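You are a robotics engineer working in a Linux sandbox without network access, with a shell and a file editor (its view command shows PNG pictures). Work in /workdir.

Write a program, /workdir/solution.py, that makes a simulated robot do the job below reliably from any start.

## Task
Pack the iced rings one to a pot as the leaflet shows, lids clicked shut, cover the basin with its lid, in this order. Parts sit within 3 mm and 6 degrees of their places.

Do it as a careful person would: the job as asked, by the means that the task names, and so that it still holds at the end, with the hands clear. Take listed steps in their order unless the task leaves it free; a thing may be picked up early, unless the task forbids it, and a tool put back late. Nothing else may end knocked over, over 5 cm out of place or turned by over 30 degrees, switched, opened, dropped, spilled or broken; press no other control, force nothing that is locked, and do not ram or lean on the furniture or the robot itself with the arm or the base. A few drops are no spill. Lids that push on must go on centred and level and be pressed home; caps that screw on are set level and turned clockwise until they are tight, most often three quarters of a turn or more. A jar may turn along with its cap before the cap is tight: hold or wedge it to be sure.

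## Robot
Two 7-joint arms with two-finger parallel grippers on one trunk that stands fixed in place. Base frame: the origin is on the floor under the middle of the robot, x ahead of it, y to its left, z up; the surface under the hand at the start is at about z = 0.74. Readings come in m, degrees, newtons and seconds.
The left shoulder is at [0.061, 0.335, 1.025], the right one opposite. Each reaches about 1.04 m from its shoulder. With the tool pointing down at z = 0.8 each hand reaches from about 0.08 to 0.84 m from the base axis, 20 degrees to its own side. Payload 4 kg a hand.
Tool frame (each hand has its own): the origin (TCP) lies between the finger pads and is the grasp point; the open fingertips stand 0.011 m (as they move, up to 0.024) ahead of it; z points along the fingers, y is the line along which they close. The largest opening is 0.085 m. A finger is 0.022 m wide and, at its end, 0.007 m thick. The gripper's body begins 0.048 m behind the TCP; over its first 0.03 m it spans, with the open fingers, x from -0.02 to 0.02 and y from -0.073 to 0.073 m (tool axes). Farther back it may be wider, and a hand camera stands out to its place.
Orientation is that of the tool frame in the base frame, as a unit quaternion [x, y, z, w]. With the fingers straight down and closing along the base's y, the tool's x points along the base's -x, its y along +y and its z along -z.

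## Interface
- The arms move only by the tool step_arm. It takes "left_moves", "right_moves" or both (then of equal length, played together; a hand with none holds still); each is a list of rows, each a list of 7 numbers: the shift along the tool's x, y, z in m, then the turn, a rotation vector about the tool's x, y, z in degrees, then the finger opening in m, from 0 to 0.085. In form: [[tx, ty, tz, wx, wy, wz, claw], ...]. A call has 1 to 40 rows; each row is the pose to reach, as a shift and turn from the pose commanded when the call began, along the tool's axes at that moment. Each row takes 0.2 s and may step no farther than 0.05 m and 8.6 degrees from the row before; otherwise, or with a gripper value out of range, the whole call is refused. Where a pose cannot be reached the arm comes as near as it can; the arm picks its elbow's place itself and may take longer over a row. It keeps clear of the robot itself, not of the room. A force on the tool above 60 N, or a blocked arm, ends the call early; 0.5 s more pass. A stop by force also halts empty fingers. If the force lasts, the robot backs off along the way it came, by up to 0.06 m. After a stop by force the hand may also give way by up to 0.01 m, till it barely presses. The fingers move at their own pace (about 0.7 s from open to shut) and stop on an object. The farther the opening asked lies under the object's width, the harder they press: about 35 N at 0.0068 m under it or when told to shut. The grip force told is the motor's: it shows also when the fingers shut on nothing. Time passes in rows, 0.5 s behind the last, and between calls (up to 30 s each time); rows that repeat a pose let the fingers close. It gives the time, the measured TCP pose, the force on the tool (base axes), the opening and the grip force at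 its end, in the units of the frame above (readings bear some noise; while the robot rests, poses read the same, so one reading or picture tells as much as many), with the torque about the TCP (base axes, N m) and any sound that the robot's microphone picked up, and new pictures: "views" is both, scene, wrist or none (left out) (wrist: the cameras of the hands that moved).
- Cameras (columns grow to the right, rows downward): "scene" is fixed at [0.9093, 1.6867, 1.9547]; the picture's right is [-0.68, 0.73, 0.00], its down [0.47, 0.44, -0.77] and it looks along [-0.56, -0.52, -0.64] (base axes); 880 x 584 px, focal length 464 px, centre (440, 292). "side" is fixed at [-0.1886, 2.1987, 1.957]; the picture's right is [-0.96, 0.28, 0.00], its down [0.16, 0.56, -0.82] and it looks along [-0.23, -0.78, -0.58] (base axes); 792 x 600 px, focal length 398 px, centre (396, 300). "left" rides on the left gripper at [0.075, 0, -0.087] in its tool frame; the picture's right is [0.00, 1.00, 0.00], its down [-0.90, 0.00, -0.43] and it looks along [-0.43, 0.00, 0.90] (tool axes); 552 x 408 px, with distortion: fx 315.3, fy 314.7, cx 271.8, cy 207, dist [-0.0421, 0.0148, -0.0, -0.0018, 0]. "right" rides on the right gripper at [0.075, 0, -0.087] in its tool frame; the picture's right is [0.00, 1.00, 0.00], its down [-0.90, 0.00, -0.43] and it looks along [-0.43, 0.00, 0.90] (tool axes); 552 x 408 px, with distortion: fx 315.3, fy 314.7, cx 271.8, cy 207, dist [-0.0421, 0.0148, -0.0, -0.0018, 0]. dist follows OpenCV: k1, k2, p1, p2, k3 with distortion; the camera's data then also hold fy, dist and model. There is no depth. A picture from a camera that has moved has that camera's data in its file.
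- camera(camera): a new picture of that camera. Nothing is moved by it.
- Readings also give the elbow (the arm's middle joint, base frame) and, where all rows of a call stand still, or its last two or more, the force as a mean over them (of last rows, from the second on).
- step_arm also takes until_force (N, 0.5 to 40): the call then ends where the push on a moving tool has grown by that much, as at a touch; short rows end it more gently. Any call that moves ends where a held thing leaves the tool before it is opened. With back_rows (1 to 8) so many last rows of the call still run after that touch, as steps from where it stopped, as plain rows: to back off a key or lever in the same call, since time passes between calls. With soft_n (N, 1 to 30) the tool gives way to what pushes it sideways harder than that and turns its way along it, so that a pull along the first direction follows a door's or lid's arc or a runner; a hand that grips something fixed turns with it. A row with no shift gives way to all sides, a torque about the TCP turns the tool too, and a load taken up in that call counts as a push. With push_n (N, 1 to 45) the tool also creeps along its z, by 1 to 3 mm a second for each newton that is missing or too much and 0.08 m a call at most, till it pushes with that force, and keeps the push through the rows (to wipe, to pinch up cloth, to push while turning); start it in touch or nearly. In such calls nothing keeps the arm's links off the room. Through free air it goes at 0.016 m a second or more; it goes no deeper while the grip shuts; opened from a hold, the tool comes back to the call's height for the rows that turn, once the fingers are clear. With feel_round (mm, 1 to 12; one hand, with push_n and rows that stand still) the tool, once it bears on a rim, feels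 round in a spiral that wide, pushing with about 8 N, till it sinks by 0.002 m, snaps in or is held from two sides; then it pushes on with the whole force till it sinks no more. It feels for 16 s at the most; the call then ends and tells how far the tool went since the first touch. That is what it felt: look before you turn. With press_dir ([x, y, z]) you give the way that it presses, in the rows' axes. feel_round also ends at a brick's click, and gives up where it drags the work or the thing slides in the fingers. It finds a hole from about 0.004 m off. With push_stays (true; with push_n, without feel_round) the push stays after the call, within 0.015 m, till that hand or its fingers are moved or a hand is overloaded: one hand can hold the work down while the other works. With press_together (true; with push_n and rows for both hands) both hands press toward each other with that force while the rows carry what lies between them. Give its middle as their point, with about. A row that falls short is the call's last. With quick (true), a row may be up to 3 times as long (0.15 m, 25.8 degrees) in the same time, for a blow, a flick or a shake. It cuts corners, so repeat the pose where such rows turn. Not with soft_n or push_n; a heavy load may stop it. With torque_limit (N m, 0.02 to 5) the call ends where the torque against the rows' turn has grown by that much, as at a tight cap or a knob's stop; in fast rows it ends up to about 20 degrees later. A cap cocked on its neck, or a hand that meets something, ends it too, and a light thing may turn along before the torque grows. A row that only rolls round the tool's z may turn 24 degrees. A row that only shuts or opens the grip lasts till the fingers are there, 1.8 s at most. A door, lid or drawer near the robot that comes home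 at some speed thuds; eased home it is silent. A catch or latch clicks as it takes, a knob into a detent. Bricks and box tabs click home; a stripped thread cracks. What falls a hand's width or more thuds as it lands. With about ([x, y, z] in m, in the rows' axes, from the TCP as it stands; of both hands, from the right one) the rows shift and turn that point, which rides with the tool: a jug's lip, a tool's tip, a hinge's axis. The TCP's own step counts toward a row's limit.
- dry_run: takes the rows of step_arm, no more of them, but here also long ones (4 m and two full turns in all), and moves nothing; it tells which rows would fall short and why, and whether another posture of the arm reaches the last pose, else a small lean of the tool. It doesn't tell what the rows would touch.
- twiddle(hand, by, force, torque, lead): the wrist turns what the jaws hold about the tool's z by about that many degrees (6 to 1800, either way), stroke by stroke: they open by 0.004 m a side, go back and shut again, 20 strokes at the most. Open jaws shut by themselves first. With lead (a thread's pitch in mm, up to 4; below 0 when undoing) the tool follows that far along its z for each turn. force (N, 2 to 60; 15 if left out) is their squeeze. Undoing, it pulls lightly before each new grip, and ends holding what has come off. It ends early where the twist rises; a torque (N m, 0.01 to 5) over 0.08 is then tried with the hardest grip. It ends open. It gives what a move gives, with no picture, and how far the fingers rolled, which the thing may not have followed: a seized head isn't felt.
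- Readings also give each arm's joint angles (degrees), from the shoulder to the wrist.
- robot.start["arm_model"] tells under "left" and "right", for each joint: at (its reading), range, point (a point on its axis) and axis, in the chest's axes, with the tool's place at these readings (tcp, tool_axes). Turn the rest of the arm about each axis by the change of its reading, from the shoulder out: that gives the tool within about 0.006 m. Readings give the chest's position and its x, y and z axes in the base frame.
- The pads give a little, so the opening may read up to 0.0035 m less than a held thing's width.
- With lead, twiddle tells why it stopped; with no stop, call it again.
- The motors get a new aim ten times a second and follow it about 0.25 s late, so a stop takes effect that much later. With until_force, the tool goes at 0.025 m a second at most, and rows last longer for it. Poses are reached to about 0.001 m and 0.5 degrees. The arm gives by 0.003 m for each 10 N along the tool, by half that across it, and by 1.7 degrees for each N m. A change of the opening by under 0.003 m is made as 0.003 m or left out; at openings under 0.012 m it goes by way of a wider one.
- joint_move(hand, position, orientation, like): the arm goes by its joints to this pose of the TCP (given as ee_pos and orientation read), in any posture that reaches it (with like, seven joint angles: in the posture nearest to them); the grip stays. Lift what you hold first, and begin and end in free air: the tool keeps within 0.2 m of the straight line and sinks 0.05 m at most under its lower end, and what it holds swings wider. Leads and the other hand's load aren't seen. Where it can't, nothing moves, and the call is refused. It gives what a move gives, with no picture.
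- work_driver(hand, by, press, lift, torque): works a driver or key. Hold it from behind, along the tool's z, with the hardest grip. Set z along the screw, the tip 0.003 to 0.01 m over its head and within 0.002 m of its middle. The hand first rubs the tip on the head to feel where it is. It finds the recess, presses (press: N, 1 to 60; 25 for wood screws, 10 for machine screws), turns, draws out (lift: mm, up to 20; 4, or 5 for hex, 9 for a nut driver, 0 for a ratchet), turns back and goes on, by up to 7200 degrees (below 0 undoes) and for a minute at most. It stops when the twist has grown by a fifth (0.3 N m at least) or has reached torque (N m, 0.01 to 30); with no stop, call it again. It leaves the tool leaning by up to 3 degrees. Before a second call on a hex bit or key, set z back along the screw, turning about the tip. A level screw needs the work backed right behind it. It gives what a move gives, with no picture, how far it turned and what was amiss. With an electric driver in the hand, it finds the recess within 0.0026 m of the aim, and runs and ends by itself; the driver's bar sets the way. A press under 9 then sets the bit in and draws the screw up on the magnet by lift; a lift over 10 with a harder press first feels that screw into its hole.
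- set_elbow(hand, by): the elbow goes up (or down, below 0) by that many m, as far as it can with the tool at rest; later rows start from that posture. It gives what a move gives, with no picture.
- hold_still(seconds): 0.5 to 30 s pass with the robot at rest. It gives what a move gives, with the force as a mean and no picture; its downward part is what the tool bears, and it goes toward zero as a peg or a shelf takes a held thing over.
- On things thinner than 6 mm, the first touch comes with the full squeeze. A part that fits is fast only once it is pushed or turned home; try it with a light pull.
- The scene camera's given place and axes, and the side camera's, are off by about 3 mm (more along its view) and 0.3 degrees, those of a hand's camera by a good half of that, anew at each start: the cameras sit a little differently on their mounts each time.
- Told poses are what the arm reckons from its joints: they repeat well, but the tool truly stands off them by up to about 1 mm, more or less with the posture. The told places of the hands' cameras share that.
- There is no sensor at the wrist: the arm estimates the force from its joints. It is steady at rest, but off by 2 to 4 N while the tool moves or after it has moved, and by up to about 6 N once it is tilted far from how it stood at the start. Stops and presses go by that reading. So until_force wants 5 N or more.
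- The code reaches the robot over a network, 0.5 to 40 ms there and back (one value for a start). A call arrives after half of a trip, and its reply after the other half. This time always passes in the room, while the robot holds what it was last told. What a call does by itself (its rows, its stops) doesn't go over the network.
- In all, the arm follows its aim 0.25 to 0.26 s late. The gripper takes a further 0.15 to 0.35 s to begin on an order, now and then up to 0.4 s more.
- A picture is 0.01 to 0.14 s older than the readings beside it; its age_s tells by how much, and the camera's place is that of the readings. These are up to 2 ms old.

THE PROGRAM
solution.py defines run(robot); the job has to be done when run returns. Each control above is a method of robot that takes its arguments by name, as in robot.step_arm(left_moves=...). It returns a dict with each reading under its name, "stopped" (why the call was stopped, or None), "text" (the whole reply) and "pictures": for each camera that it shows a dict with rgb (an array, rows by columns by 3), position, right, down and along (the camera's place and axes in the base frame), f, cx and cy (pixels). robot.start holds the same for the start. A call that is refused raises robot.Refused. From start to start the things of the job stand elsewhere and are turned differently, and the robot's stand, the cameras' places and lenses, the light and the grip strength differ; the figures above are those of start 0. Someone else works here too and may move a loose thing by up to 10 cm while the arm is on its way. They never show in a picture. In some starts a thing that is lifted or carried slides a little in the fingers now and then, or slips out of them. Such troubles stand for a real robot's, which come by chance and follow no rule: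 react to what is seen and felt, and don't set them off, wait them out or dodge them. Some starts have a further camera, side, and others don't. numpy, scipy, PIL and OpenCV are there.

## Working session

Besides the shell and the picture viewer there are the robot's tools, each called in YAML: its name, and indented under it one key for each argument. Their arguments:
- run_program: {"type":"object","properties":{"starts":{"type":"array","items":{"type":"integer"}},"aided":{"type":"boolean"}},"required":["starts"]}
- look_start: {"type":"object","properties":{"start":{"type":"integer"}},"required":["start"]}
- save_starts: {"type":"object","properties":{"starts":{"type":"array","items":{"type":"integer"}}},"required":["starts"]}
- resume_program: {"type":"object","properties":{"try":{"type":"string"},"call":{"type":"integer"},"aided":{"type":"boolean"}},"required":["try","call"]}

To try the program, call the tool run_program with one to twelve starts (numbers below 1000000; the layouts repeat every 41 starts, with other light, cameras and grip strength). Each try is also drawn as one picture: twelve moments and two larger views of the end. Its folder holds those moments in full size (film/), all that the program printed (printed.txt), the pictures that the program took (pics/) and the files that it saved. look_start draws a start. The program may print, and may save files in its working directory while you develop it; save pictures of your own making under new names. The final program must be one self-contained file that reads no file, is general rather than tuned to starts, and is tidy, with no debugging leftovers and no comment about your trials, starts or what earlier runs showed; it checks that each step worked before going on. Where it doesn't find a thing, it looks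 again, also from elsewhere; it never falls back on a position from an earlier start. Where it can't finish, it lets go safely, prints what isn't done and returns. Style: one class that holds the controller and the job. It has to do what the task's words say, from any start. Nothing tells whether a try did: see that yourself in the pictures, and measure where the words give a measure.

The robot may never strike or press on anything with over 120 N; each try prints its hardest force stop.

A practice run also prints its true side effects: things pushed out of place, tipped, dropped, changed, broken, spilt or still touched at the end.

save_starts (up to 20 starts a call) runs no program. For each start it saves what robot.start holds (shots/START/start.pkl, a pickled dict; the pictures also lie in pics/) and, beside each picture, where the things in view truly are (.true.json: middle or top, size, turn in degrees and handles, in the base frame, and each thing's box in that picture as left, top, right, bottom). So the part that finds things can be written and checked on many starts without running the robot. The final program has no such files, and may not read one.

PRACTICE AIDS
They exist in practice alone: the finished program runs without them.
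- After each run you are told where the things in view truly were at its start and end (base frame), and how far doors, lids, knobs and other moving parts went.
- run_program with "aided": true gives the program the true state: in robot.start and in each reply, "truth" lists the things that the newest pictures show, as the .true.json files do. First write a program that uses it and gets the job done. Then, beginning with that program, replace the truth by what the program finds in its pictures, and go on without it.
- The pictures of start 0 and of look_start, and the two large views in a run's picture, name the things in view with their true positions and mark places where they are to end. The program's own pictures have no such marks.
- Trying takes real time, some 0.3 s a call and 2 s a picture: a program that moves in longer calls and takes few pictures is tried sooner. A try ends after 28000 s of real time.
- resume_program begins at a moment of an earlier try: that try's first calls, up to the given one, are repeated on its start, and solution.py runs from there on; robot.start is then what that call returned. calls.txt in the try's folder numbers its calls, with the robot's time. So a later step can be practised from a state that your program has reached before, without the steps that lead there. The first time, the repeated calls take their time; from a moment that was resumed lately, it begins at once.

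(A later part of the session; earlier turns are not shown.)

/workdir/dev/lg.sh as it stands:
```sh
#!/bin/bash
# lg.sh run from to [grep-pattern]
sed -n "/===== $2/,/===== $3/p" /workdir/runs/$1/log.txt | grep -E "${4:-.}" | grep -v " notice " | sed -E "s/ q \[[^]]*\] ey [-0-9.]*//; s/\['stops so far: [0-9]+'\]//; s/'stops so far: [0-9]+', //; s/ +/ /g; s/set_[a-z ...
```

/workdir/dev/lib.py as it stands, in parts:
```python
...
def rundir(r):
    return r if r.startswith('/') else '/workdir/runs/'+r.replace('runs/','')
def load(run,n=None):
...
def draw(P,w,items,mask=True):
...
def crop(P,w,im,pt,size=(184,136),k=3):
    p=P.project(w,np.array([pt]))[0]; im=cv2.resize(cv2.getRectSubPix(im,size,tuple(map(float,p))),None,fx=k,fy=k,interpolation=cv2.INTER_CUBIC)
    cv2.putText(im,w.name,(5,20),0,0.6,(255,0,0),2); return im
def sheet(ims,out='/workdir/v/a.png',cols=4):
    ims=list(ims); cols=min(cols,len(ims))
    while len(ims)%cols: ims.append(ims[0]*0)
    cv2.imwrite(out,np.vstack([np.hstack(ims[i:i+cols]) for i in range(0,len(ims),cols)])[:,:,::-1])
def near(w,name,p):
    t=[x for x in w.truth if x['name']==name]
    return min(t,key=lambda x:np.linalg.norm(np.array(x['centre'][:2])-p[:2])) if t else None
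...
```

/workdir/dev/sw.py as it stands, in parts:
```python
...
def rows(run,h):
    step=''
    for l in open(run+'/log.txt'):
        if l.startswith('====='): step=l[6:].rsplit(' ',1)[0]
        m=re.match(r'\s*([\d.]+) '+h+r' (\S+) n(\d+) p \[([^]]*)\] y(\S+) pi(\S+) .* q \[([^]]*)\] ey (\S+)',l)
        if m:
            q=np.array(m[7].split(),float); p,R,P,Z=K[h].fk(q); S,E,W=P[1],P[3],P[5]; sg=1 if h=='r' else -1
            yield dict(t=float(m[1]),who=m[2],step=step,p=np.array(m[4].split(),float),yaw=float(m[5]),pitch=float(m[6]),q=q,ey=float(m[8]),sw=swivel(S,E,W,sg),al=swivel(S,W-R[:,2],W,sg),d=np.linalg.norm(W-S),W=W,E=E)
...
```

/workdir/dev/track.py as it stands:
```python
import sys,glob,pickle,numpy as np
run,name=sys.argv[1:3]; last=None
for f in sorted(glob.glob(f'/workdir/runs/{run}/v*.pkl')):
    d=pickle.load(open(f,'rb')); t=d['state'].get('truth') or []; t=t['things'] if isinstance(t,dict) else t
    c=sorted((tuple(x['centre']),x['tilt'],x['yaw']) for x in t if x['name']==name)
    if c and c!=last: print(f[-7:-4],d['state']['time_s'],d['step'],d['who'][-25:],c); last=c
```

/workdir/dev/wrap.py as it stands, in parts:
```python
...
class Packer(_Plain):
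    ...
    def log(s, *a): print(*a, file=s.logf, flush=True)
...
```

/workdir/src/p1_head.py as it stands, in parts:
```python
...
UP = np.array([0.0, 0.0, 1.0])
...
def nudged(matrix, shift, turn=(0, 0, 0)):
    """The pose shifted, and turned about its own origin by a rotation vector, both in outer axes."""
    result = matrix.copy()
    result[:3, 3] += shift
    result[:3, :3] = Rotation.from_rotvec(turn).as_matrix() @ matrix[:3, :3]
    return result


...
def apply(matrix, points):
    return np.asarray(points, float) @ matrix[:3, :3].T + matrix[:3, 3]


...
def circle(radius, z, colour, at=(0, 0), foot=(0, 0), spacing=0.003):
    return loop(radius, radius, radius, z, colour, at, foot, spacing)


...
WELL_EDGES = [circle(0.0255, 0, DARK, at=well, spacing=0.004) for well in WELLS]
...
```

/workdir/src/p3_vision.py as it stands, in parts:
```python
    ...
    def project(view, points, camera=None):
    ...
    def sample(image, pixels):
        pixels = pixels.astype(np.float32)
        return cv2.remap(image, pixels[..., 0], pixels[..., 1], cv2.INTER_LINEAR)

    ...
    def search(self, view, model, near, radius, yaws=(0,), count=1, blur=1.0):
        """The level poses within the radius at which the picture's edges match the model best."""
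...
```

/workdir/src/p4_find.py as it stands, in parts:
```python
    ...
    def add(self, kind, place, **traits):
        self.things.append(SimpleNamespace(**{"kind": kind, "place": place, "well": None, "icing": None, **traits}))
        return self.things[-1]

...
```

```bash
cd /workdir && grep -H LANDED runs/022_*/log.txt | sed -E 's/runs.022_start//; s/.log.txt:LANDED//; s/ +/ /g' | awk '{k=$3; print k, $0}' | sort -s -k1,1 | python3 -c "
import sys,re,collections
D=collections.defaultdict(list)
for l in sys.stdin:
    m=re.search(r'^(\S+) (\d+) (\d+) .*\] (\d+) \[(\S+), (\S+)\]',l)
    D[l.split()[0]].append(f'{m[2]}/{m[3]}:t{m[4]},z{int(float(m[5])*1000)-740}' if m else l.split()[1]+'/'+l.split()[2]+':?')
for k,v in D.items(): print(k,' '.join(v))
"; python3 dev/track.py 022_start17 "iced ring" | tail -30 | cut -c1-200; grep -n -i "crack\|broke\|thud" runs/022_start17/log.txt | cut -c1-250 | head
```

```text
basin 13/121:? 14/125:? 16/124:? 17/122:? 18/120:? 19/124:? 20/165:? 21/129:?
lid 13/92:? 13/97:t27,z-2 13/102:? 14/90:t10,z27 14/96:? 14/101:t0,z0 14/107:? 14/113:? 15/91:? 15/97:? 15/103:? 15/109:t12,z22 15/114:? 16/89:? 16/95:t10,z4 16/101:? 16/107:? 16/112:? 17/89:? 17/95:? 17/101:? 17/106:t19,z13 17/111:? 18/88:t0,z4 18/94:t20,z13 18/99:? 18/104:? 18/109:? 19/90:t0,z4 19/96:? 19/101:? 19/106:? 19/112:t18,z16 20/133:t0,z27 20/138:? 20/143:t0,z17 20/148:? 20/153:? 21/98:? 21/103:t0,z4 21/112:t33,z10 21/117:t20,z1
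pot 13/32:t19,z2 13/37:t41,z-9 13/42:t0,z4 14/31:t0,z0 14/37:t0,z17 14/43:t31,z-5 15/31:t34,z-5 15/36:t0,z4 15/42:t30,z-7 16/31:t0,z4 16/37:t83,z-8 16/42:t0,z4 17/31:t27,z-6 17/36:t23,z-4 17/41:t31,z-2 18/31:t154,z-4 18/37:t0,z17 18/42:t0,z4 19/31:t15,z3 19/36:t0,z4 19/42:t0,z4 20/77:t29,z-7 20/82:t32,z-5 20/87:t0,z0 21/36:t32,z-6 21/42:t0,z7 21/50:t22,z2 22/32:t0,z7 22/38:t0,z17 22/43:t15,z3
ring 13/55:t144,z-3 13/61:t0,z17 13/66:t0,z3 13/73:t0,z17 13/80:t180,z11 14/55:t0,z11 14/60:t180,z17 14/65:t180,z3 14/70:t0,z3 14/76:t56,z11 15/55:t180,z7 15/60:t0,z3 15/66:t47,z-4 15/71:t37,z-6 15/77:t0,z32 16/56:t0,z17 16/61:t0,z3 16/66:t0,z17 16/72:t180,z0 16/77:t108,z-9 17/54:t0,z11 17/60:t41,z9 17/66:t0,z26 17/71:t0,z58 17/76:t141,z1 18/53:t0,z3 18/59:t180,z17 18/64:t133,z-3 18/70:t180,z11 18/76:? 19/53:t101,z-8 19/59:t0,z17 19/64:t180,z3 19/70:t0,z17 19/76:t180,z11 20/99:t0,z17 20/104:t0,z17 20/109:t0,z17 20/114:t0,z3 20/119:t0,z7 21/62:t0,z3 21/68:t0,z17 21/73:t178,z0 21/79:t0,z32 21/84:t91,z-1 22/55:t180,z3 22/60:t0,z3 22/67:t0,z26 22/73:t43,z11 22/79:t0,z11
sign 13/114:t90,z32 14/118:t16,z0 15/119:t89,z32 16/117:t0,z18 17/116:t112,z2 18/114:t90,z0 19/117:t90,z4 20/158:t22,z4 21/122:t90,z32
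001 18.0 find the board eady>find>overlook>travel [((0.57, 0.455, 0.75), 0, 155.0), ((0.575, 0.403, 0.75), 0, -105.0), ((0.585, 0.3, 0.75), 0, 55.0), ((0.635, 0.409, 0.75), 0, 5.0), ((0.64, 0.357, 0.7
006 66.7 check the left camera calibrate>overlook>travel [((0.575, 0.403, 0.75), 0, -105.0), ((0.585, 0.3, 0.75), 0, 55.0), ((0.635, 0.409, 0.75), 0, 5.0), ((0.64, 0.357, 0.75), 0, 105.0), ((0.645, 0.
010 88.8 find the tray and the basin rvey>find>overlook>travel [((0.57, 0.455, 0.75), 0, 155.0), ((0.575, 0.403, 0.75), 0, -105.0), ((0.585, 0.3, 0.75), 0, 55.0), ((0.635, 0.409, 0.75), 0, 5.0), ((0.6
046 336.9 fill pot 1 ng>carry>fetch>take>lower [((0.575, 0.403, 0.75), 0, -105.0), ((0.585, 0.3, 0.75), 0, 55.0), ((0.635, 0.409, 0.75), 0, 5.0), ((0.64, 0.357, 0.75), 0, 105.0), ((0.645, 0.306, 0.75)
047 345.7 fill pot 1 ring>carry>line_up>travel [((0.575, 0.403, 0.75), 0, -105.0), ((0.585, 0.3, 0.75), 0, 55.0), ((0.64, 0.136, 0.825), 1, 13.0), ((0.64, 0.357, 0.75), 0, 105.0), ((0.645, 0.306, 0.75
048 351.3 fill pot 1 bring>carry>line_up>lower [((0.575, 0.403, 0.75), 0, -105.0), ((0.585, 0.3, 0.75), 0, 55.0), ((0.64, 0.357, 0.75), 0, 105.0), ((0.645, 0.306, 0.75), 0, -155.0), ((0.705, 0.111, 0.
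049 356.9 fill pot 1 t_ring>bring>release>rise [((0.575, 0.403, 0.75), 0, -105.0), ((0.585, 0.3, 0.75), 0, 55.0), ((0.64, 0.357, 0.75), 0, 105.0), ((0.645, 0.306, 0.75), 0, -155.0), ((0.703, 0.109, 0.
050 368.4 fill pot 1 set_ring>drag [((0.575, 0.403, 0.75), 0, -105.0), ((0.585, 0.3, 0.75), 0, 55.0), ((0.64, 0.357, 0.75), 0, 105.0), ((0.645, 0.306, 0.75), 0, -155.0), ((0.703, 0.11, 0.758), 0, 17.0
051 380.2 fill pot 2 >bring>carry>fetch>travel [((0.57, 0.455, 0.75), 0, 155.0), ((0.575, 0.403, 0.75), 0, -105.0), ((0.585, 0.3, 0.75), 0, 55.0), ((0.64, 0.357, 0.75), 0, 105.0), ((0.645, 0.306, 0.75
053 393.5 fill pot 2 ring>carry>line_up>travel [((0.585, 0.3, 0.75), 0, 55.0), ((0.636, 0.057, 0.827), 1, -127.0), ((0.64, 0.357, 0.75), 0, 105.0), ((0.645, 0.306, 0.75), 0, -155.0), ((0.703, 0.11, 0.
054 398.1 data ring overlook>travel [((0.585, 0.3, 0.75), 0, 55.0), ((0.64, 0.357, 0.75), 0, 105.0), ((0.645, 0.306, 0.75), 0, -155.0), ((0.703, 0.11, 0.758), 0, 17.0), ((0.704, 0.033, 0.758), 0, -137
058 421.0 fill pot 3 ng>carry>fetch>take>lower [((0.57, 0.455, 0.75), 0, 155.0), ((0.585, 0.3, 0.75), 0, 55.0), ((0.64, 0.357, 0.75), 0, 105.0), ((0.645, 0.306, 0.75), 0, -155.0), ((0.703, 0.11, 0.758
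059 430.2 fill pot 3 ring>carry>line_up>travel [((0.585, 0.3, 0.75), 0, 55.0), ((0.64, -0.011, 0.825), 1, 73.0), ((0.645, 0.306, 0.75), 0, -155.0), ((0.703, 0.11, 0.758), 0, 17.0), ((0.704, 0.033, 0.7
060 436.9 data ring overlook>travel [((0.585, 0.3, 0.75), 0, 55.0), ((0.645, 0.306, 0.75), 0, -155.0), ((0.691, 0.066, 0.772), 41, 67.0), ((0.704, 0.033, 0.758), 0, -137.0), ((0.705, 0.111, 0.758), 0,
063 454.1 fill pot 4 >bring>carry>fetch>travel [((0.57, 0.455, 0.75), 0, 155.0), ((0.585, 0.3, 0.75), 0, 55.0), ((0.645, 0.306, 0.75), 0, -155.0), ((0.691, 0.066, 0.772), 41, 67.0), ((0.704, 0.033, 0.
065 467.5 fill pot 4 ring>carry>line_up>travel [((0.585, 0.3, 0.75), 0, 55.0), ((0.641, 0.137, 0.827), 1, 93.0), ((0.645, 0.306, 0.75), 0, -155.0), ((0.691, 0.066, 0.772), 41, 67.0), ((0.704, 0.033, 0
066 473.1 data ring overlook>travel [((0.585, 0.3, 0.75), 0, 55.0), ((0.645, 0.306, 0.75), 0, -155.0), ((0.691, 0.066, 0.772), 41, 67.0), ((0.704, 0.033, 0.758), 0, -137.0), ((0.704, 0.111, 0.758), 0,
070 494.7 fill pot 5 ng>carry>fetch>take>lower [((0.585, 0.3, 0.75), 0, 55.0), ((0.645, 0.306, 0.75), 0, -155.0), ((0.691, 0.066, 0.772), 41, 67.0), ((0.704, 0.033, 0.758), 0, -137.0), ((0.704, 0.111,
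071 506.7 data ring overlook>travel [((0.585, 0.3, 0.75), 0, 55.0), ((0.642, 0.226, 0.805), 0, -143.0), ((0.691, 0.066, 0.772), 41, 67.0), ((0.704, 0.033, 0.758), 0, -137.0), ((0.704, 0.111, 0.758), 0
074 526.7 fill pot 6 >bring>carry>fetch>travel [((0.585, 0.3, 0.75), 0, 55.0), ((0.642, 0.226, 0.805), 0, -143.0), ((0.691, 0.066, 0.772), 41, 67.0), ((0.704, 0.033, 0.758), 0, -137.0), ((0.704, 0.111
076 542.7 data ring overlook>travel [((0.61, 0.045, 0.761), 141, 40.0), ((0.641, 0.226, 0.805), 0, -143.0), ((0.691, 0.066, 0.772), 41, 67.0), ((0.704, 0.033, 0.758), 0, -137.0), ((0.704, 0.111, 0.758
084 592.8 shut pot 1 et_lid>bring>release>rise [((0.61, 0.045, 0.761), 141, 40.0), ((0.641, 0.226, 0.805), 0, -143.0), ((0.691, 0.066, 0.772), 41, 67.0), ((0.704, 0.033, 0.758), 0, -137.0), ((0.705, 0
085 604.1 shut pot 1 set_lid>press [((0.61, 0.045, 0.761), 142, 40.0), ((0.641, 0.226, 0.805), 0, -143.0), ((0.691, 0.067, 0.772), 41, 67.0), ((0.704, 0.033, 0.758), 0, -137.0), ((0.704, 0.111, 0.758)
086 615.3 shut pot 1 set_lid>press [((-8.153, 8.397, -59.993), 4, 92.0), ((-8.151, 2.397, -59.993), 1, 18.0), ((0.61, 0.045, 0.761), 142, 40.0), ((0.641, 0.226, 0.805), 0, -143.0), ((0.691, 0.067, 0.7
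095 679.4 data lid overlook>travel [((-8.153, 8.397, -59.993), 4, 92.0), ((-8.151, 2.397, -59.993), 1, 18.0), ((0.61, 0.044, 0.761), 144, 39.0), ((0.641, 0.226, 0.805), 0, -143.0), ((0.691, 0.067, 0.7
106 747.9 data lid overlook>travel [((-8.153, 8.397, -59.993), 4, 92.0), ((-8.151, 2.397, -59.993), 1, 18.0), ((0.61, 0.044, 0.761), 145, 39.0), ((0.641, 0.226, 0.805), 0, -143.0), ((0.691, 0.067, 0.7
116 818.3 data sign overlook>travel [((-8.153, 8.397, -59.993), 4, 92.0), ((-8.151, 2.397, -59.993), 1, 18.0), ((0.61, 0.044, 0.761), 145, 39.0), ((0.641, 0.226, 0.805), 0, -143.0), ((0.693, 0.068, 0.
122 868.4 data basin lid overlook>travel [((-8.153, 8.397, -59.993), 4, 92.0), ((-8.151, 2.397, -59.993), 1, 18.0), ((0.619, 0.039, 0.754), 180, 27.0), ((0.641, 0.226, 0.805), 0, -143.0), ((0.693, 0.0
```

```bash
cd /workdir && W=230 dev/lg.sh 022_start20 "set pot 2" "set pot 3" | grep -v "view\|unfold" | sed -n 7,44p | cut -c1-190; echo; grep -m3 -B3 "hand was stopped" runs/022_start15/log.txt | cut -c1-330;  grep -m2 -B4 "hand was stopped" runs/022_start22/log.txt | cut -c1-330
```

```text
 162.9 r bring>carry>fetch>take>lower n10 p [ 0.591 -0.3465 0.7842] y-0 pi30 e [-0.2 -0.1 -0.1] 0.2 F [-1.6, 1.3, 2.7] w 0.066 0.1 
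 164.5 r bring>carry>fetch>take n3 p [ 0.591 -0.3466 0.7846] y-0 pi30 e [-0.1 -0.2 0.3] 0.1 F [-1.7, 1.1, 3.4] w 0.0508 8.6 
 169.4 r bring>carry>line_up>travel n22 p [ 0.7381 -0.0208 0.8583] y20 pi30 e [ 0.2 -0.2 -0.3] 0.3 F [-3.2, -0.4, 0.6] w 0.0508 8.6 
 fit BOARD still_there ok sup 1.00 sh 0.75 [0.7767 0.0047 0.757 ] y-0.1 d [-0.3 0.3 0. ] err [0.7 0.7] top 0.757 tilt 0
 170.7 r bring>carry>line_up>travel n7 p [0.804 0.0023 0.8574] y20 pi30 e [ 0.5 -1.2 -1.2] 0.2 F [-2.3, -0.7, 1.1] w 0.0476 0.1 ['stopped in row 5 (right hand): the held thing left the tool;
!!!! RuntimeError('the load has left the fingers')
 172.2 r recover n3 p [0.804 0.0027 0.8573] y20 pi30 e [ 0. 0.4 -0.1] 0.2 F [-1.0, -0.3, 0.4] w 0.058 0.0 
 173.6 r recover>travel n4 p [0.804 0.0027 0.8572] y20 pi30 e [ 0. 0.2 -0.2] 0.1 F [-1.0, -0.3, 0.5] w 0.058 0.0 
 178.7 r park>travel n23 p [ 0.46 -0.2198 1.0909] y-0 pi10 e [0. 0.2 0.9] 0.3 F [-1.0, 1.6, -1.2] w 0.0576 0.1 
 185.1 r bring>inspect>overlook>travel n21 p [ 0.7533 -0.0183 0.8489] y25 pi33 e [-0.1 1.3 0.9] 0.4 F [-3.5, -0.8, 1.3] w 0.0852 0.1 
 fit BOARD still_there ok sup 1.00 sh 0.82 [0.7765 0.0046 0.757 ] y-0.1 d [-0.2 -0.1 0. ] err [0.5 0.6] top 0.757 tilt 0
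 fit EMPTY_POT seated NO sup 0.32 sh 1.00 [0.8058 0.0043 0.772 ] y-0.1 d [-0.7 -0.2 0. ] err [-4.2 -1.7] top 0.81 tilt 85
 187.3 r bring>carry>fetch>gather>overlook>travel n8 p [ 0.7566 -0.0183 0.9302] y25 pi26 e [-0.6 0.9 0.6] 0.2 F [-2.8, 1.2, 0.3] w 0.0852 0.0 
 192.4 r bring>carry>fetch>gather>find_again>find>overlook>travel n21 p [ 0.5712 -0.3437 1.1073] y0 pi25 e [-0.1 -0.2 -0.4] 0.4 F [-1.2, 1.2, -1.7] w 0.0852 0.0 
 fit TRAY spot ok sup 1.00 sh 1.00 [ 0.6529 -0.3423 0.746 ] y3.2 d [ 4.4 1.3 -4. ] 
 196.2 r bring>carry>fetch>gather>overlook>travel n13 p [ 0.4986 -0.3479 0.9168] y-0 pi26 e [ 0.3 -0. 0.2] 0.3 F [-0.6, 0.5, 0.3] w 0.0852 0.0 
 plan right pot [ 0.52 -0.436] yaw -20 pitch 30 clear 15.3 t 0.0
 198.8 r bring>carry>fetch>travel n9 p [ 0.517 -0.4349 0.8476] y-20 pi30 e [-0.4 0. -0.4] 0.2 F [-1.1, 1.3, 0.7] w 0.0664 0.1 
 202.8 r bring>carry>fetch>take>lower n16 p [ 0.5177 -0.4351 0.8041] y-20 pi30 e [ 0.5 0.3 -0.2] 0.3 F [-1.6, 0.0, 2.6] w 0.0664 0.1 
 fit POT take ok sup 0.74 sh 1.00 [ 0.5202 -0.4367 0.769 ] y-0.0 d [ 0.1 -0.2 0. ] err [1.2 0.3] top 0.769 tilt 0
 205.4 r bring>carry>fetch>take>lower n10 p [ 0.517 -0.4358 0.7845] y-20 pi30 e [-0.3 -0.1 0.2] 0.3 F [-1.7, 0.9, 1.1] w 0.0664 0.0 
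 207.5 r bring>carry>fetch>take n3 p [ 0.5169 -0.4358 0.785 ] y-20 pi30 e [-0.3 -0.1 0.6] 0.3 F [-1.4, 1.1, 3.6] w 0.0508 10.6 
 213.2 r bring>carry>line_up>travel n26 p [ 0.7347 -0.0081 0.8594] y10 pi30 e [0.5 0.2 0.4] 0.3 F [-2.6, 1.4, -1.1] w 0.0508 10.1 
 fit BOARD still_there ok sup 0.94 sh 0.71 [0.7767 0.0044 0.757 ] y-0.2 d [ 0.2 -0.2 0. ] err [0.7 0.4] top 0.757 tilt 0
 215.2 r bring>carry>line_up>travel n7 p [0.8029 0.0036 0.8586] y10 pi30 e [-0.4 -0.1 -0.4] 0.3 F [-1.1, -0.1, 0.5] w 0.0508 10.0 
 217.8 r bring>carry>line_up>lower n18 p [0.8041 0.0047 0.8373] y10 pi30 e [ 0.8 1. 31.3] 0.3 F [-3.0, 0.1, 2.7] w 0.0508 9.4 ["stopped in row 9 (right hand): the force on the tool changed b
 fit EMPTY_POT line_up ok sup 0.48 sh 0.82 [0.8075 0.0049 0.8213] y9.7 d [ 0. -0.5 0. ] err [-0.5 -0.1] top 0.825 tilt 6
 220.0 r bring>carry>line_up>travel n8 p [ 0.7376 -0.0212 0.8591] y20 pi30 e [-0. -0.8 0.1] 0.7 F [-0.7, 0.0, 0.3] w 0.0508 9.9 
 fit BOARD still_there ok sup 1.00 sh 0.75 [0.7764 0.0046 0.757 ] y-0.1 d [-0.3 0.2 0. ] err [0.4 0.6] top 0.757 tilt 0
 222.0 r bring>carry>line_up>travel n7 p [0.802 0.0034 0.8585] y20 pi30 e [-1.1 -0.4 -0.5] 0.3 F [-0.4, 0.9, 0.5] w 0.0508 9.4 
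 224.6 r bring>carry>line_up>lower n18 p [0.8039 0.0041 0.8371] y20 pi30 e [ 0.8 0.3 31.1] 0.3 F [-0.2, 1.6, 1.0] w 0.0508 9.3 ["stopped in row 10 (right hand): the force on the tool changed
 fit EMPTY_POT line_up ok sup 0.56 sh 0.82 [0.8073 0.005 0.8211] y19.9 d [0.1 0.2 0. ] err [-0.7 -1. ] top 0.827 tilt 9
 226.8 r bring>carry>line_up>travel n8 p [ 0.7421 -0.0323 0.8591] y30 pi30 e [-0.5 -0.3 0.1] 0.5 F [-2.3, 0.7, 0.1] w 0.0508 10.0 
 fit BOARD still_there ok sup 1.00 sh 0.77 [0.7765 0.0047 0.757 ] y-0.1 d [0.1 0.1 0. ] err [0.5 0.7] top 0.757 tilt 0
 228.8 r bring>carry>line_up>travel n7 p [0.8027 0.0026 0.8589] y30 pi30 e [-0.6 -0.6 -0.1] 0.2 F [-3.4, 1.3, 1.7] w 0.0508 10.0 
 231.4 r bring>carry>line_up>lower n18 p [0.8032 0.0035 0.8368] y30 pi30 e [-0.1 0.3 30.8] 0.3 F [-2.3, 0.9, 3.6] w 0.0508 9.9 ["stopped in row 10 (right hand): the force on the tool changed
 fit EMPTY_POT line_up ok sup 0.54 sh 0.82 [0.8059 0.0049 0.8208] y30.1 d [-0.4 -0.1 0. ] err [-1.1 -0.1] top 0.827 tilt 10
 233.6 r bring>carry>line_up>travel n8 p [ 0.7503 -0.0426 0.8588] y40 pi30 e [-0.2 -0.3 -0.2] 0.4 F [-1.8, 1.5, -1.2] w 0.0508 9.8 

!!!! RuntimeError('the right hand fell short')
===== cover the basin
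 826.2 r park>travel n23 p [ 0.4566 -0.1948  1.0883] y2 pi10 e [-3.4 25.2 -1.7] 1.6 F [-2.8, -1.0, -0.4] w 0.0851 0.0 q [ -29   46 -107   90 -126  -99  111] ey -0.49 ['the right upper arm leant on something, up to 70 N', 'hardest press of base, trunk or arm so far: 69 N', 'stops so far: 1', 'stopped in row 20 (right hand): the a
!!!! RuntimeError('the right hand was stopped')
 760.3 r recover>put_back>travel n6 p [ 0.6256 -0.1788  0.8339] y32 pi37 e [ 0.3  9.1 -9.5] 3.0 F [1.5, 16.3, 8.3] w 0.0587 18.6 q [-20  46 -42 113 -60 -15  94] ey -0.44 ['the right upper arm leant on something, up to 78 N', 'hardest press of base, trunk or arm so far: 73 N', 'stops so far: 3', 'stopped in row 1 (right hand): th
 760.9 r recover>put_back>travel n6 p [ 0.6258 -0.1842  0.8301] y32 pi37 e [  0.5   3.7 -13.4] 3.0 F [1.1, 13.9, 6.5] w 0.0587 18.7 q [-20  46 -41 113 -60 -15  94] ey -0.44 ['the right upper arm leant on something, up to 56 N', 'hardest press of base, trunk or arm so far: 73 N', 'stops so far: 4', 'stopped in row 1 (right hand):
===== clear the hands 961
 761.5 r <lambda>>put_back>travel n6 p [ 0.6257 -0.1894  0.827 ] y31 pi36 e [  0.4  -1.5 -16.5] 2.9 F [2.0, 9.8, 4.5] w 0.0587 18.8 q [-19  47 -40 113 -60 -15  94] ey -0.44 ['the right upper arm leant on something, up to 54 N', 'hardest press of base, trunk or arm so far: 73 N', 'stops so far: 5', 'stopped in row 1 (right hand):
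!!!! RuntimeError('the right hand was stopped')
```

```bash
cd /workdir && cat > dev/drops.py <<'E'
exec(open('/workdir/dev/lib.py').read())
def drops(kind,pat='022_*'):
    for run in sorted(glob.glob(rundir(pat))):
        for l in open(run+'/log.txt'):
            m=re.match(r'LANDED (\d+) '+kind+r' (\S+) \[([^]]*)\] (?:\?|\[([^]]*)\] (\d+))',l)
            if m: yield SimpleNamespace(run=run,n=int(m[1]),icing=m[2],at=np.array(m[3].split(),float),centre=m[4] and np.array(m[4].split(','),float),tilt=m[5] and int(m[5]))
if __name__=='__main__':
    ims=[]
    for d in drops(sys.argv[1]):
        P,w=load(d.run,d.n+int(sys.argv[2])); w.name=f"{d.run[-2:]}/{d.n} t{d.tilt}"
        ims.append(crop(P,w,w.rgb,d.centre if d.tilt is not None else [*d.at[:2],.765],size=(200,170),k=1))
    sheet(ims,cols=10)
E
python3 dev/drops.py pot 0; cp v/a.png v/b.png; python3 dev/drops.py lid 0; cp v/a.png v/c.png; python3 dev/drops.py ring 0
```

```text
(no output)
```

View /workdir/v/b.png

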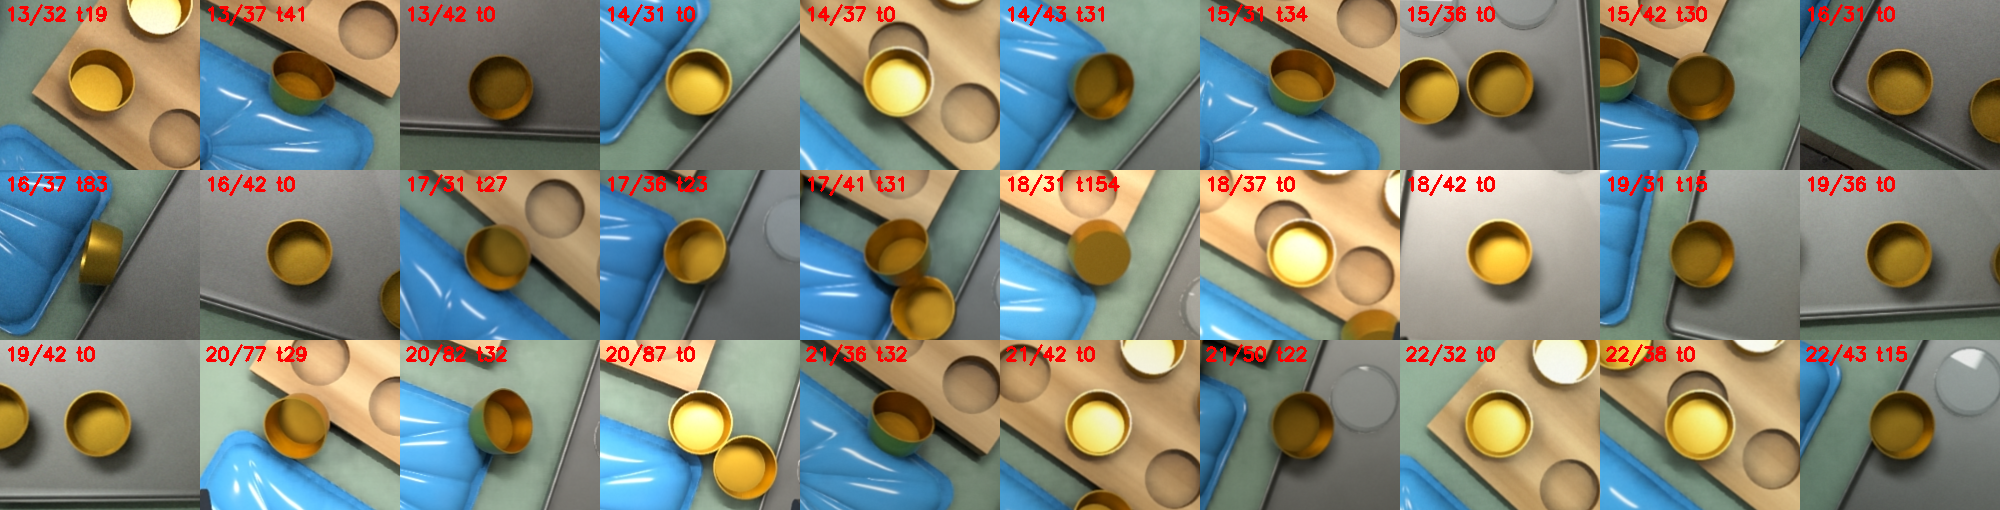

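View /workdir/v/c.png

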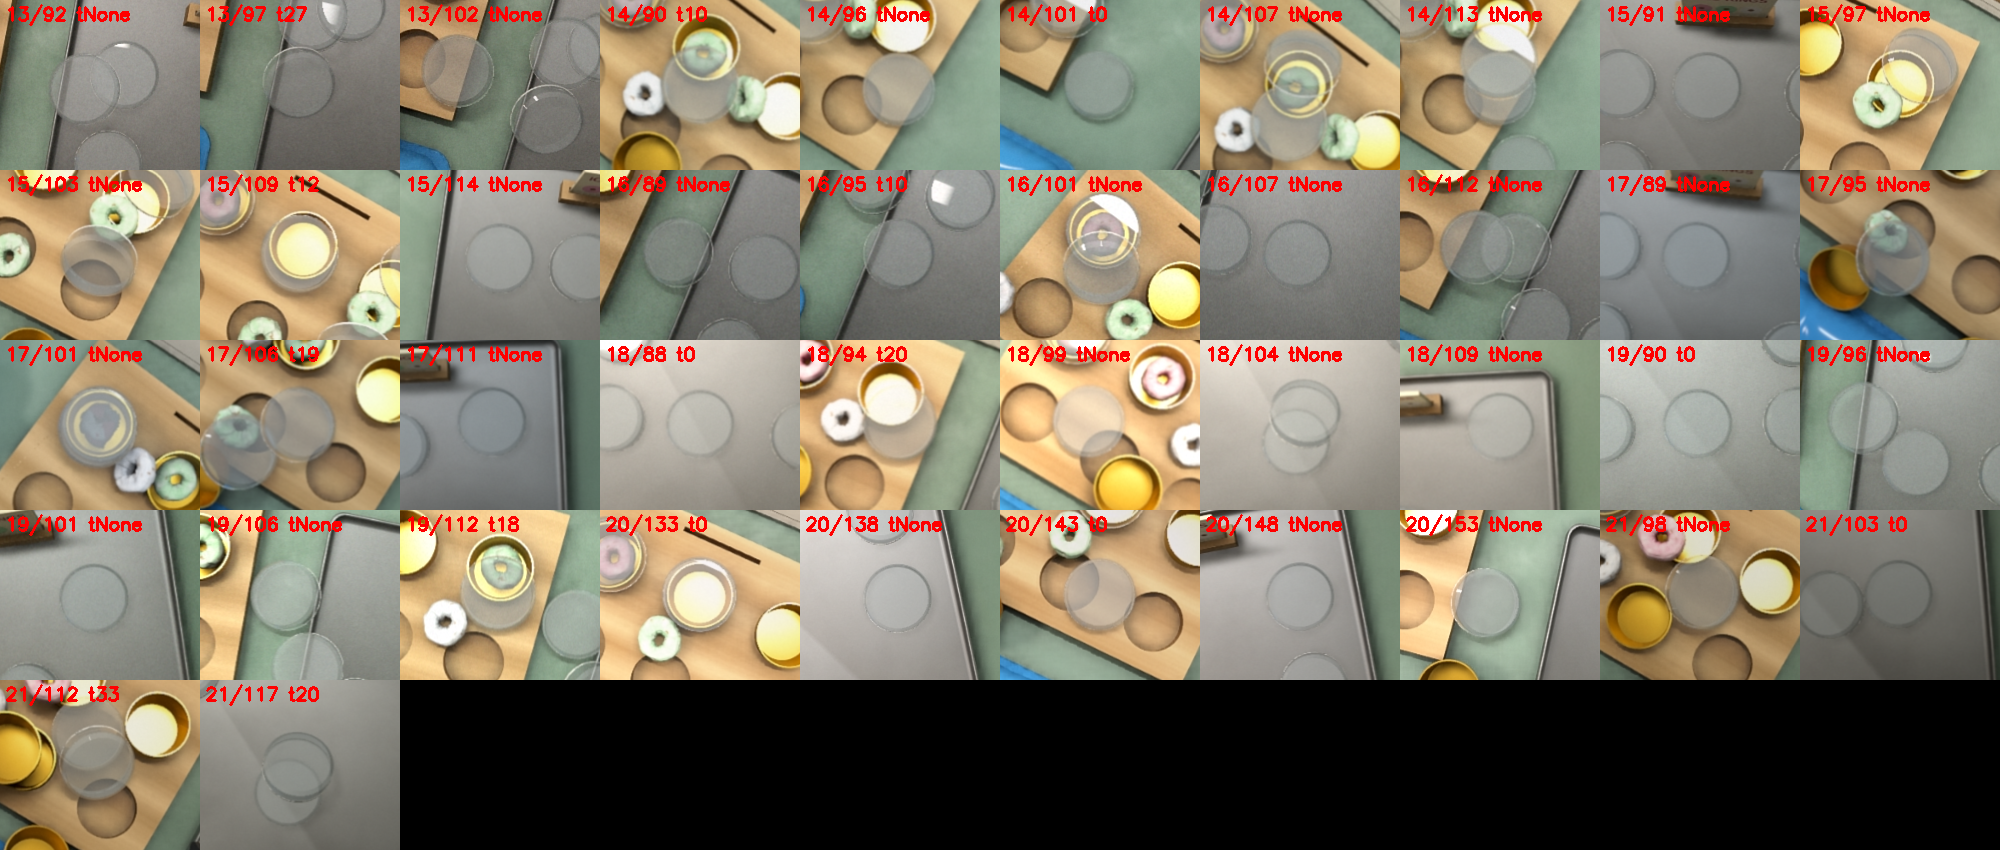

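View /workdir/v/a.png

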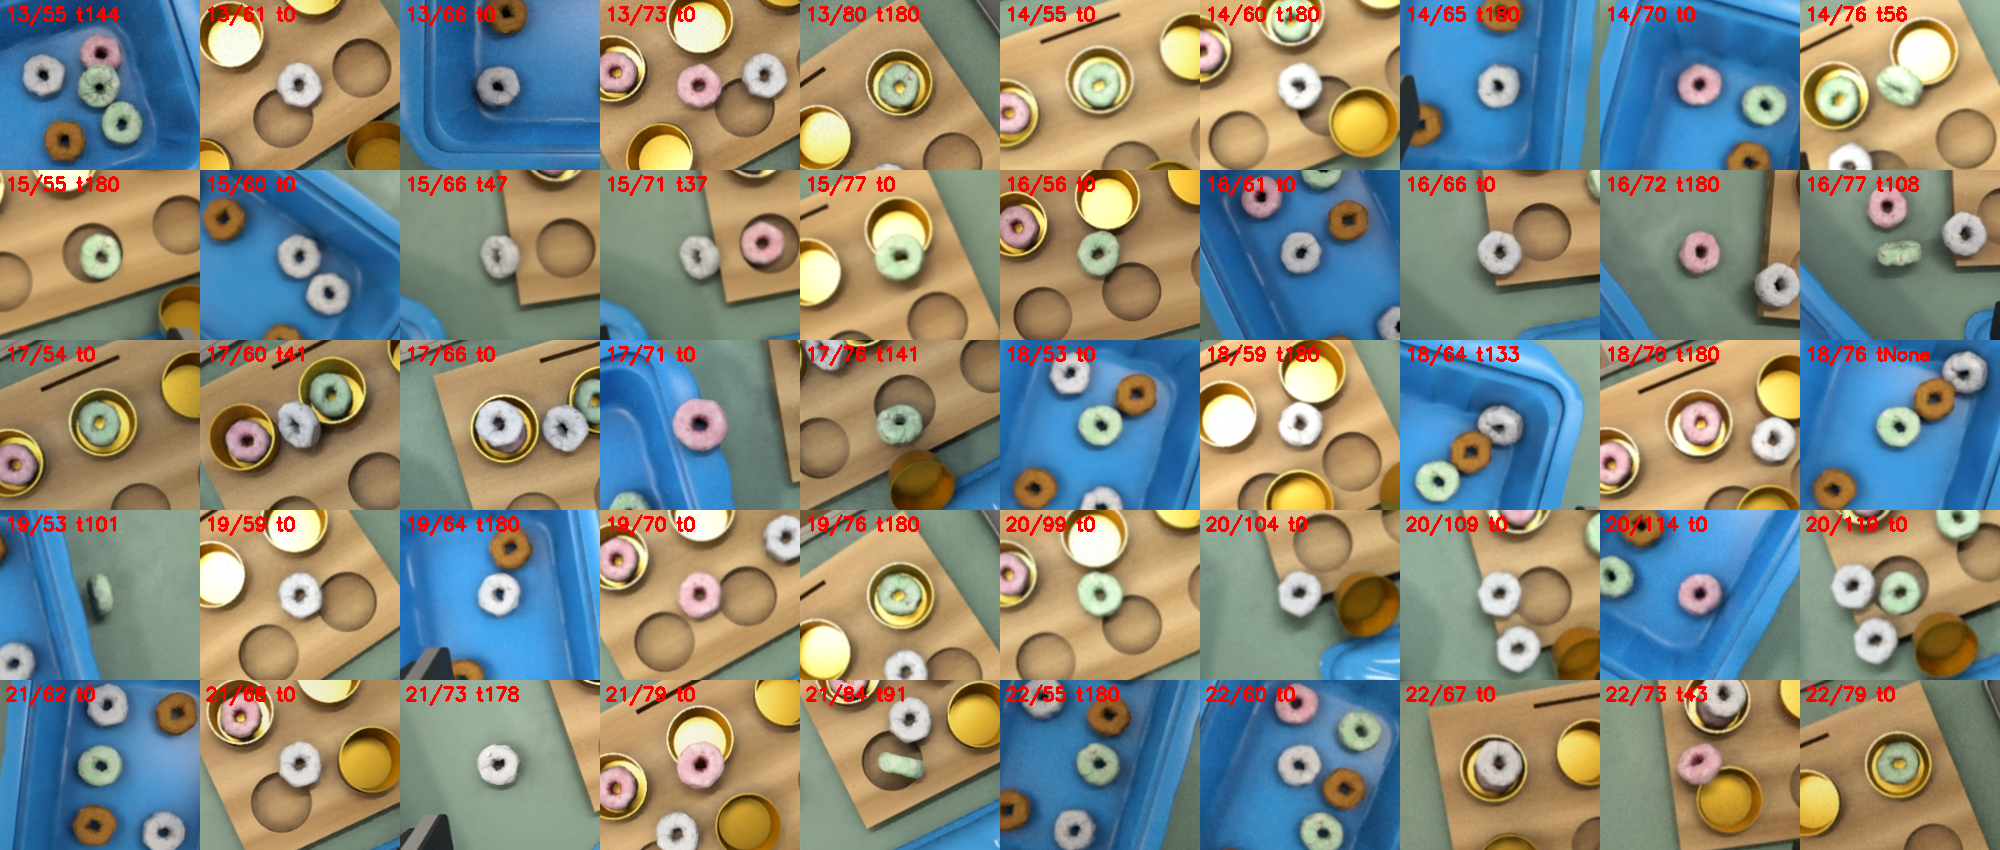

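```bash
cd /workdir && cat > dev/scan.py <<'E'
__name__='x'
exec(open('/workdir/dev/drops.py').read())
ANY=(0,0,0)
OUT={'pot':SimpleNamespace(rows=np.vstack([circle(0.0255,0,ANY,spacing=.005),circle(0.0226,-0.0238,ANY,spacing=.012)]),tube=0,tilt=100),
     'lid':SimpleNamespace(rows=np.vstack([circle(0.0258,0,ANY,spacing=.008),circle(0.0295,-0.006,ANY,spacing=.012),circle(0.0295,-0.016,ANY,spacing=.012)]),tube=0,tilt=45),
     'ring':SimpleNamespace(rows=circle(0.0107,0,ANY,spacing=.0024),tube=0.0074,tilt=90)}
C=float(os.environ.get('C',8))
def field(P,w,kind):
    gy,gx=np.gradient(w.image,axis=(0,1)); f=np.stack([(gx*gx-gy*gy).sum(-1),(2*gx*gy).sum(-1)],-1)
    e=(gx*gx+gy*gy).sum(-1)
    f/=(np.maximum(e,.5*cv2.dilate(e,np.ones((3,3))))+C)[...,None]
    free=w.free.copy()
    loops=[apply(P.board.place,r[:,0]) for r in WELL_EDGES]+[apply(P.board.place,r[:,0])-.01*UP for r in WELL_EDGES]
    for t in P.things:
        for r,z in {'pot':[(.0255,0),(.0226,-.0238)],'lid':[(.0258,0),(.0295,-.006),(.0295,-.016)],'ring':[(.018,0)]}.get(t.kind.name,[]): loops.append(apply(t.place,circle(r,z,ANY)[:,0]))
    cv2.polylines(free,[P.project(w,l).clip(-3000,3000).round().astype(np.int32) for l in loops],True,0,4)
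    if kind=='pot':
        r,g,b=np.moveaxis(w.image,-1,0); free&=cv2.dilate(((r+g-2*b)>.25*(r+g+b)).astype(np.uint8),np.ones((7,7)))
    return f*free[...,None]
def like(P,V,F,m,H):
    R=Rotation.from_rotvec(H[:,3:]).as_matrix().swapaxes(1,2)
    pts=H[:,None,:3]+m.rows[:,0]@R; ah=pts+1e-4*m.rows[:,3]@R; S=[]
    for w,f in zip(V,F):
        px=P.project(w,pts); al=P.project(w,ah)-px; al/=norm(al,axis=-1,keepdims=True)+1e-12
        if m.tube:
            out=al[...,::-1]*[-1,1]; out*=np.sign((out*(px-px.mean(1,keepdims=True))).sum(-1,keepdims=True))
            px=px+out*(m.tube*w.focal[0]/norm(H[:,:3]-w.camera[:3,3],axis=1))[:,None,None]
        s=P.sample(f,px); S.append(-(s[...,0]*(al[...,0]**2-al[...,1]**2)+s[...,1]*2*al[...,0]*al[...,1]).mean(1))
    return (np.mean(S,0)+np.min(S,0))/2
def scan(P,V,kind,near,radius=.08,N=10,seed=0):
    rng=np.random.default_rng(seed); m=OUT[kind]; F0=[field(P,w,kind) for w in V]; n=20000*N
    a=rng.random(n)*2*np.pi; t=np.radians(m.tilt)*rng.random(n)
    H=np.c_[near[:2]+radius*rng.uniform(-1,1,(n,2)),rng.uniform(.745,.812,n),t*np.cos(a),t*np.sin(a),0*a]
    for keep,blur in ((1000,3),(300,2.2),(100,1.5),(30,1),(10,.7),(10,.5),(1,.5)):
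        F=[cv2.GaussianBlur(f,(0,0),blur) for f in F0]
        S=np.concatenate([like(P,V,F,m,H[i:i+5000]) for i in range(0,len(H),5000)])
        o=np.argsort(-S); H,S=H[o],S[o]
        i=np.sort(np.unique(np.round(H/([.002*blur]*3+[.2*blur]*3)),axis=0,return_index=True)[1])[:keep]
        best=H[0],S[0]
        H=np.repeat(H[i],40,0); H[np.arange(len(H))%40>0]+=rng.normal(size=(len(i)*39,6))*([.0006*blur]*3+[.05*blur]*2+[0])
    return nudged(np.eye(4),best[0][:3],best[0][3:]),best[1]
if len(sys.argv)>1:
    kind=sys.argv[1]; ims=[]; t0=time.time(); out=[]; olds=[]; last=None
    for d in drops(kind):
        Ps=[load(d.run,d.n+i) for i in range(3)]; P=Ps[0][0]; V=[w for _,w in Ps]
        if d.run!=last: olds=[]
        last=d.run
        for T in olds: P.add(KINDS[kind],T)
        T,s=scan(P,V,kind,d.at); olds.append(T); tilt=np.degrees(np.arccos(T[2,2])); c=apply(T,[0,0,{'pot':-.0125,'lid':-.008,'ring':0}[kind]])
        e=f"{norm(c-d.centre)*1e3:.0f}mm/{tilt-min(d.tilt,180-d.tilt if kind=='ring' else 999):.0f}" if d.tilt is not None else f"?z{c[2]*1e3-740:.0f}t{tilt:.0f}"
        out.append(f"{d.run[-2:]}/{d.n}:{s:.2f},{e}")
        w=V[1]; im=w.rgb.copy()
        for p in P.project(w,apply(T,(circle(.018,0,ANY) if kind=='ring' else OUT[kind].rows)[:,0])): cv2.circle(im,tuple(map(int,p.round())),1,(255,0,0),-1)
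        w.name=f"{d.run[-2:]}/{d.n} {s:.2f}"; ims.append(crop(P,w,im,d.centre if d.tilt is not None else [*d.at[:2],.765],size=(200,170),k=1))
    print(' '.join(out),time.time()-t0); sheet(ims,f'/workdir/v/{kind}.png',cols=10)
E
export OMP_NUM_THREADS=1; python3 dev/scan.py pot > /tmp/p & python3 dev/scan.py ring > /tmp/r; wait; cat /tmp/p /tmp/r
python3 - <<'E'
__name__='x'
exec(open('/workdir/dev/drops.py').read())
ims=[]
for k in ('basin lid','sign'):
    for d in drops(k):
        P,w=load(d.run,d.n); ims.append(cv2.resize(draw(P,w,[],False),None,fx=.6,fy=.6))
sheet(ims,cols=6)
E
```

```text
13/32:0.54,28mm/-18 13/37:0.65,2mm/-1 13/42:0.73,1mm/1 14/31:0.67,2mm/4 14/37:0.77,2mm/2 14/43:0.71,2mm/-2 15/31:0.73,1mm/-3 15/36:0.80,1mm/2 15/42:0.82,1mm/-3 16/31:0.64,1mm/3 16/37:0.54,1mm/0 16/42:0.67,1mm/4 17/31:0.82,1mm/-2 17/36:0.79,0mm/-4 17/41:0.77,1mm/-3 18/31:0.51,7mm/-145 18/37:0.73,0mm/2 18/42:0.85,1mm/5 19/31:0.68,1mm/-3 19/36:0.67,2mm/1 19/42:0.64,2mm/2 20/77:0.80,1mm/-2 20/82:0.79,1mm/-1 20/87:0.68,52mm/3 21/36:0.68,1mm/-2 21/42:0.54,23mm/4 21/50:0.79,3mm/1 22/32:0.59,16mm/18 22/38:0.68,1mm/1 22/43:0.28,2mm/2 167.15725326538086
13/55:0.63,4mm/1 13/61:0.70,4mm/43 13/66:0.78,6mm/32 13/73:0.65,4mm/26 13/80:0.63,2mm/26 14/55:0.68,4mm/25 14/60:0.79,2mm/20 14/65:0.84,3mm/19 14/70:0.91,1mm/21 14/76:0.66,1mm/-5 15/55:0.68,1mm/32 15/60:0.79,3mm/32 15/66:0.85,1mm/-5 15/71:0.82,55mm/-17 15/77:0.67,3mm/15 16/56:0.63,45mm/12 16/61:0.84,4mm/19 16/66:0.65,3mm/10 16/72:0.81,3mm/14 16/77:0.68,2mm/36 17/54:0.62,2mm/35 17/60:0.46,79mm/-16 17/66:0.62,51mm/42 17/71:0.84,3mm/14 17/76:0.58,3mm/-33 18/53:0.85,6mm/31 18/59:0.65,3mm/21 18/64:0.82,66mm/24 18/70:0.61,71mm/84 18/76:0.65,?z10t44 19/53:0.74,28mm/10 19/59:0.77,3mm/20 19/64:0.82,4mm/23 19/70:0.77,2mm/29 19/76:0.60,87mm/81 20/99:0.69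,4mm/27 20/104:0.74,6mm/33 20/109:0.75,3mm/18 20/114:0.90,6mm/30 20/119:0.72,2mm/33 21/62:0.80,7mm/32 21/68:0.68,4mm/29 21/73:0.75,3mm/21 21/79:0.56,56mm/91 21/84:0.54,78mm/-67 22/55:0.83,6mm/25 22/60:0.85,4mm/32 22/67:0.52,94mm/64 22/73:0.70,43mm/49 22/79:0.70,10mm/33 252.46157121658325
```

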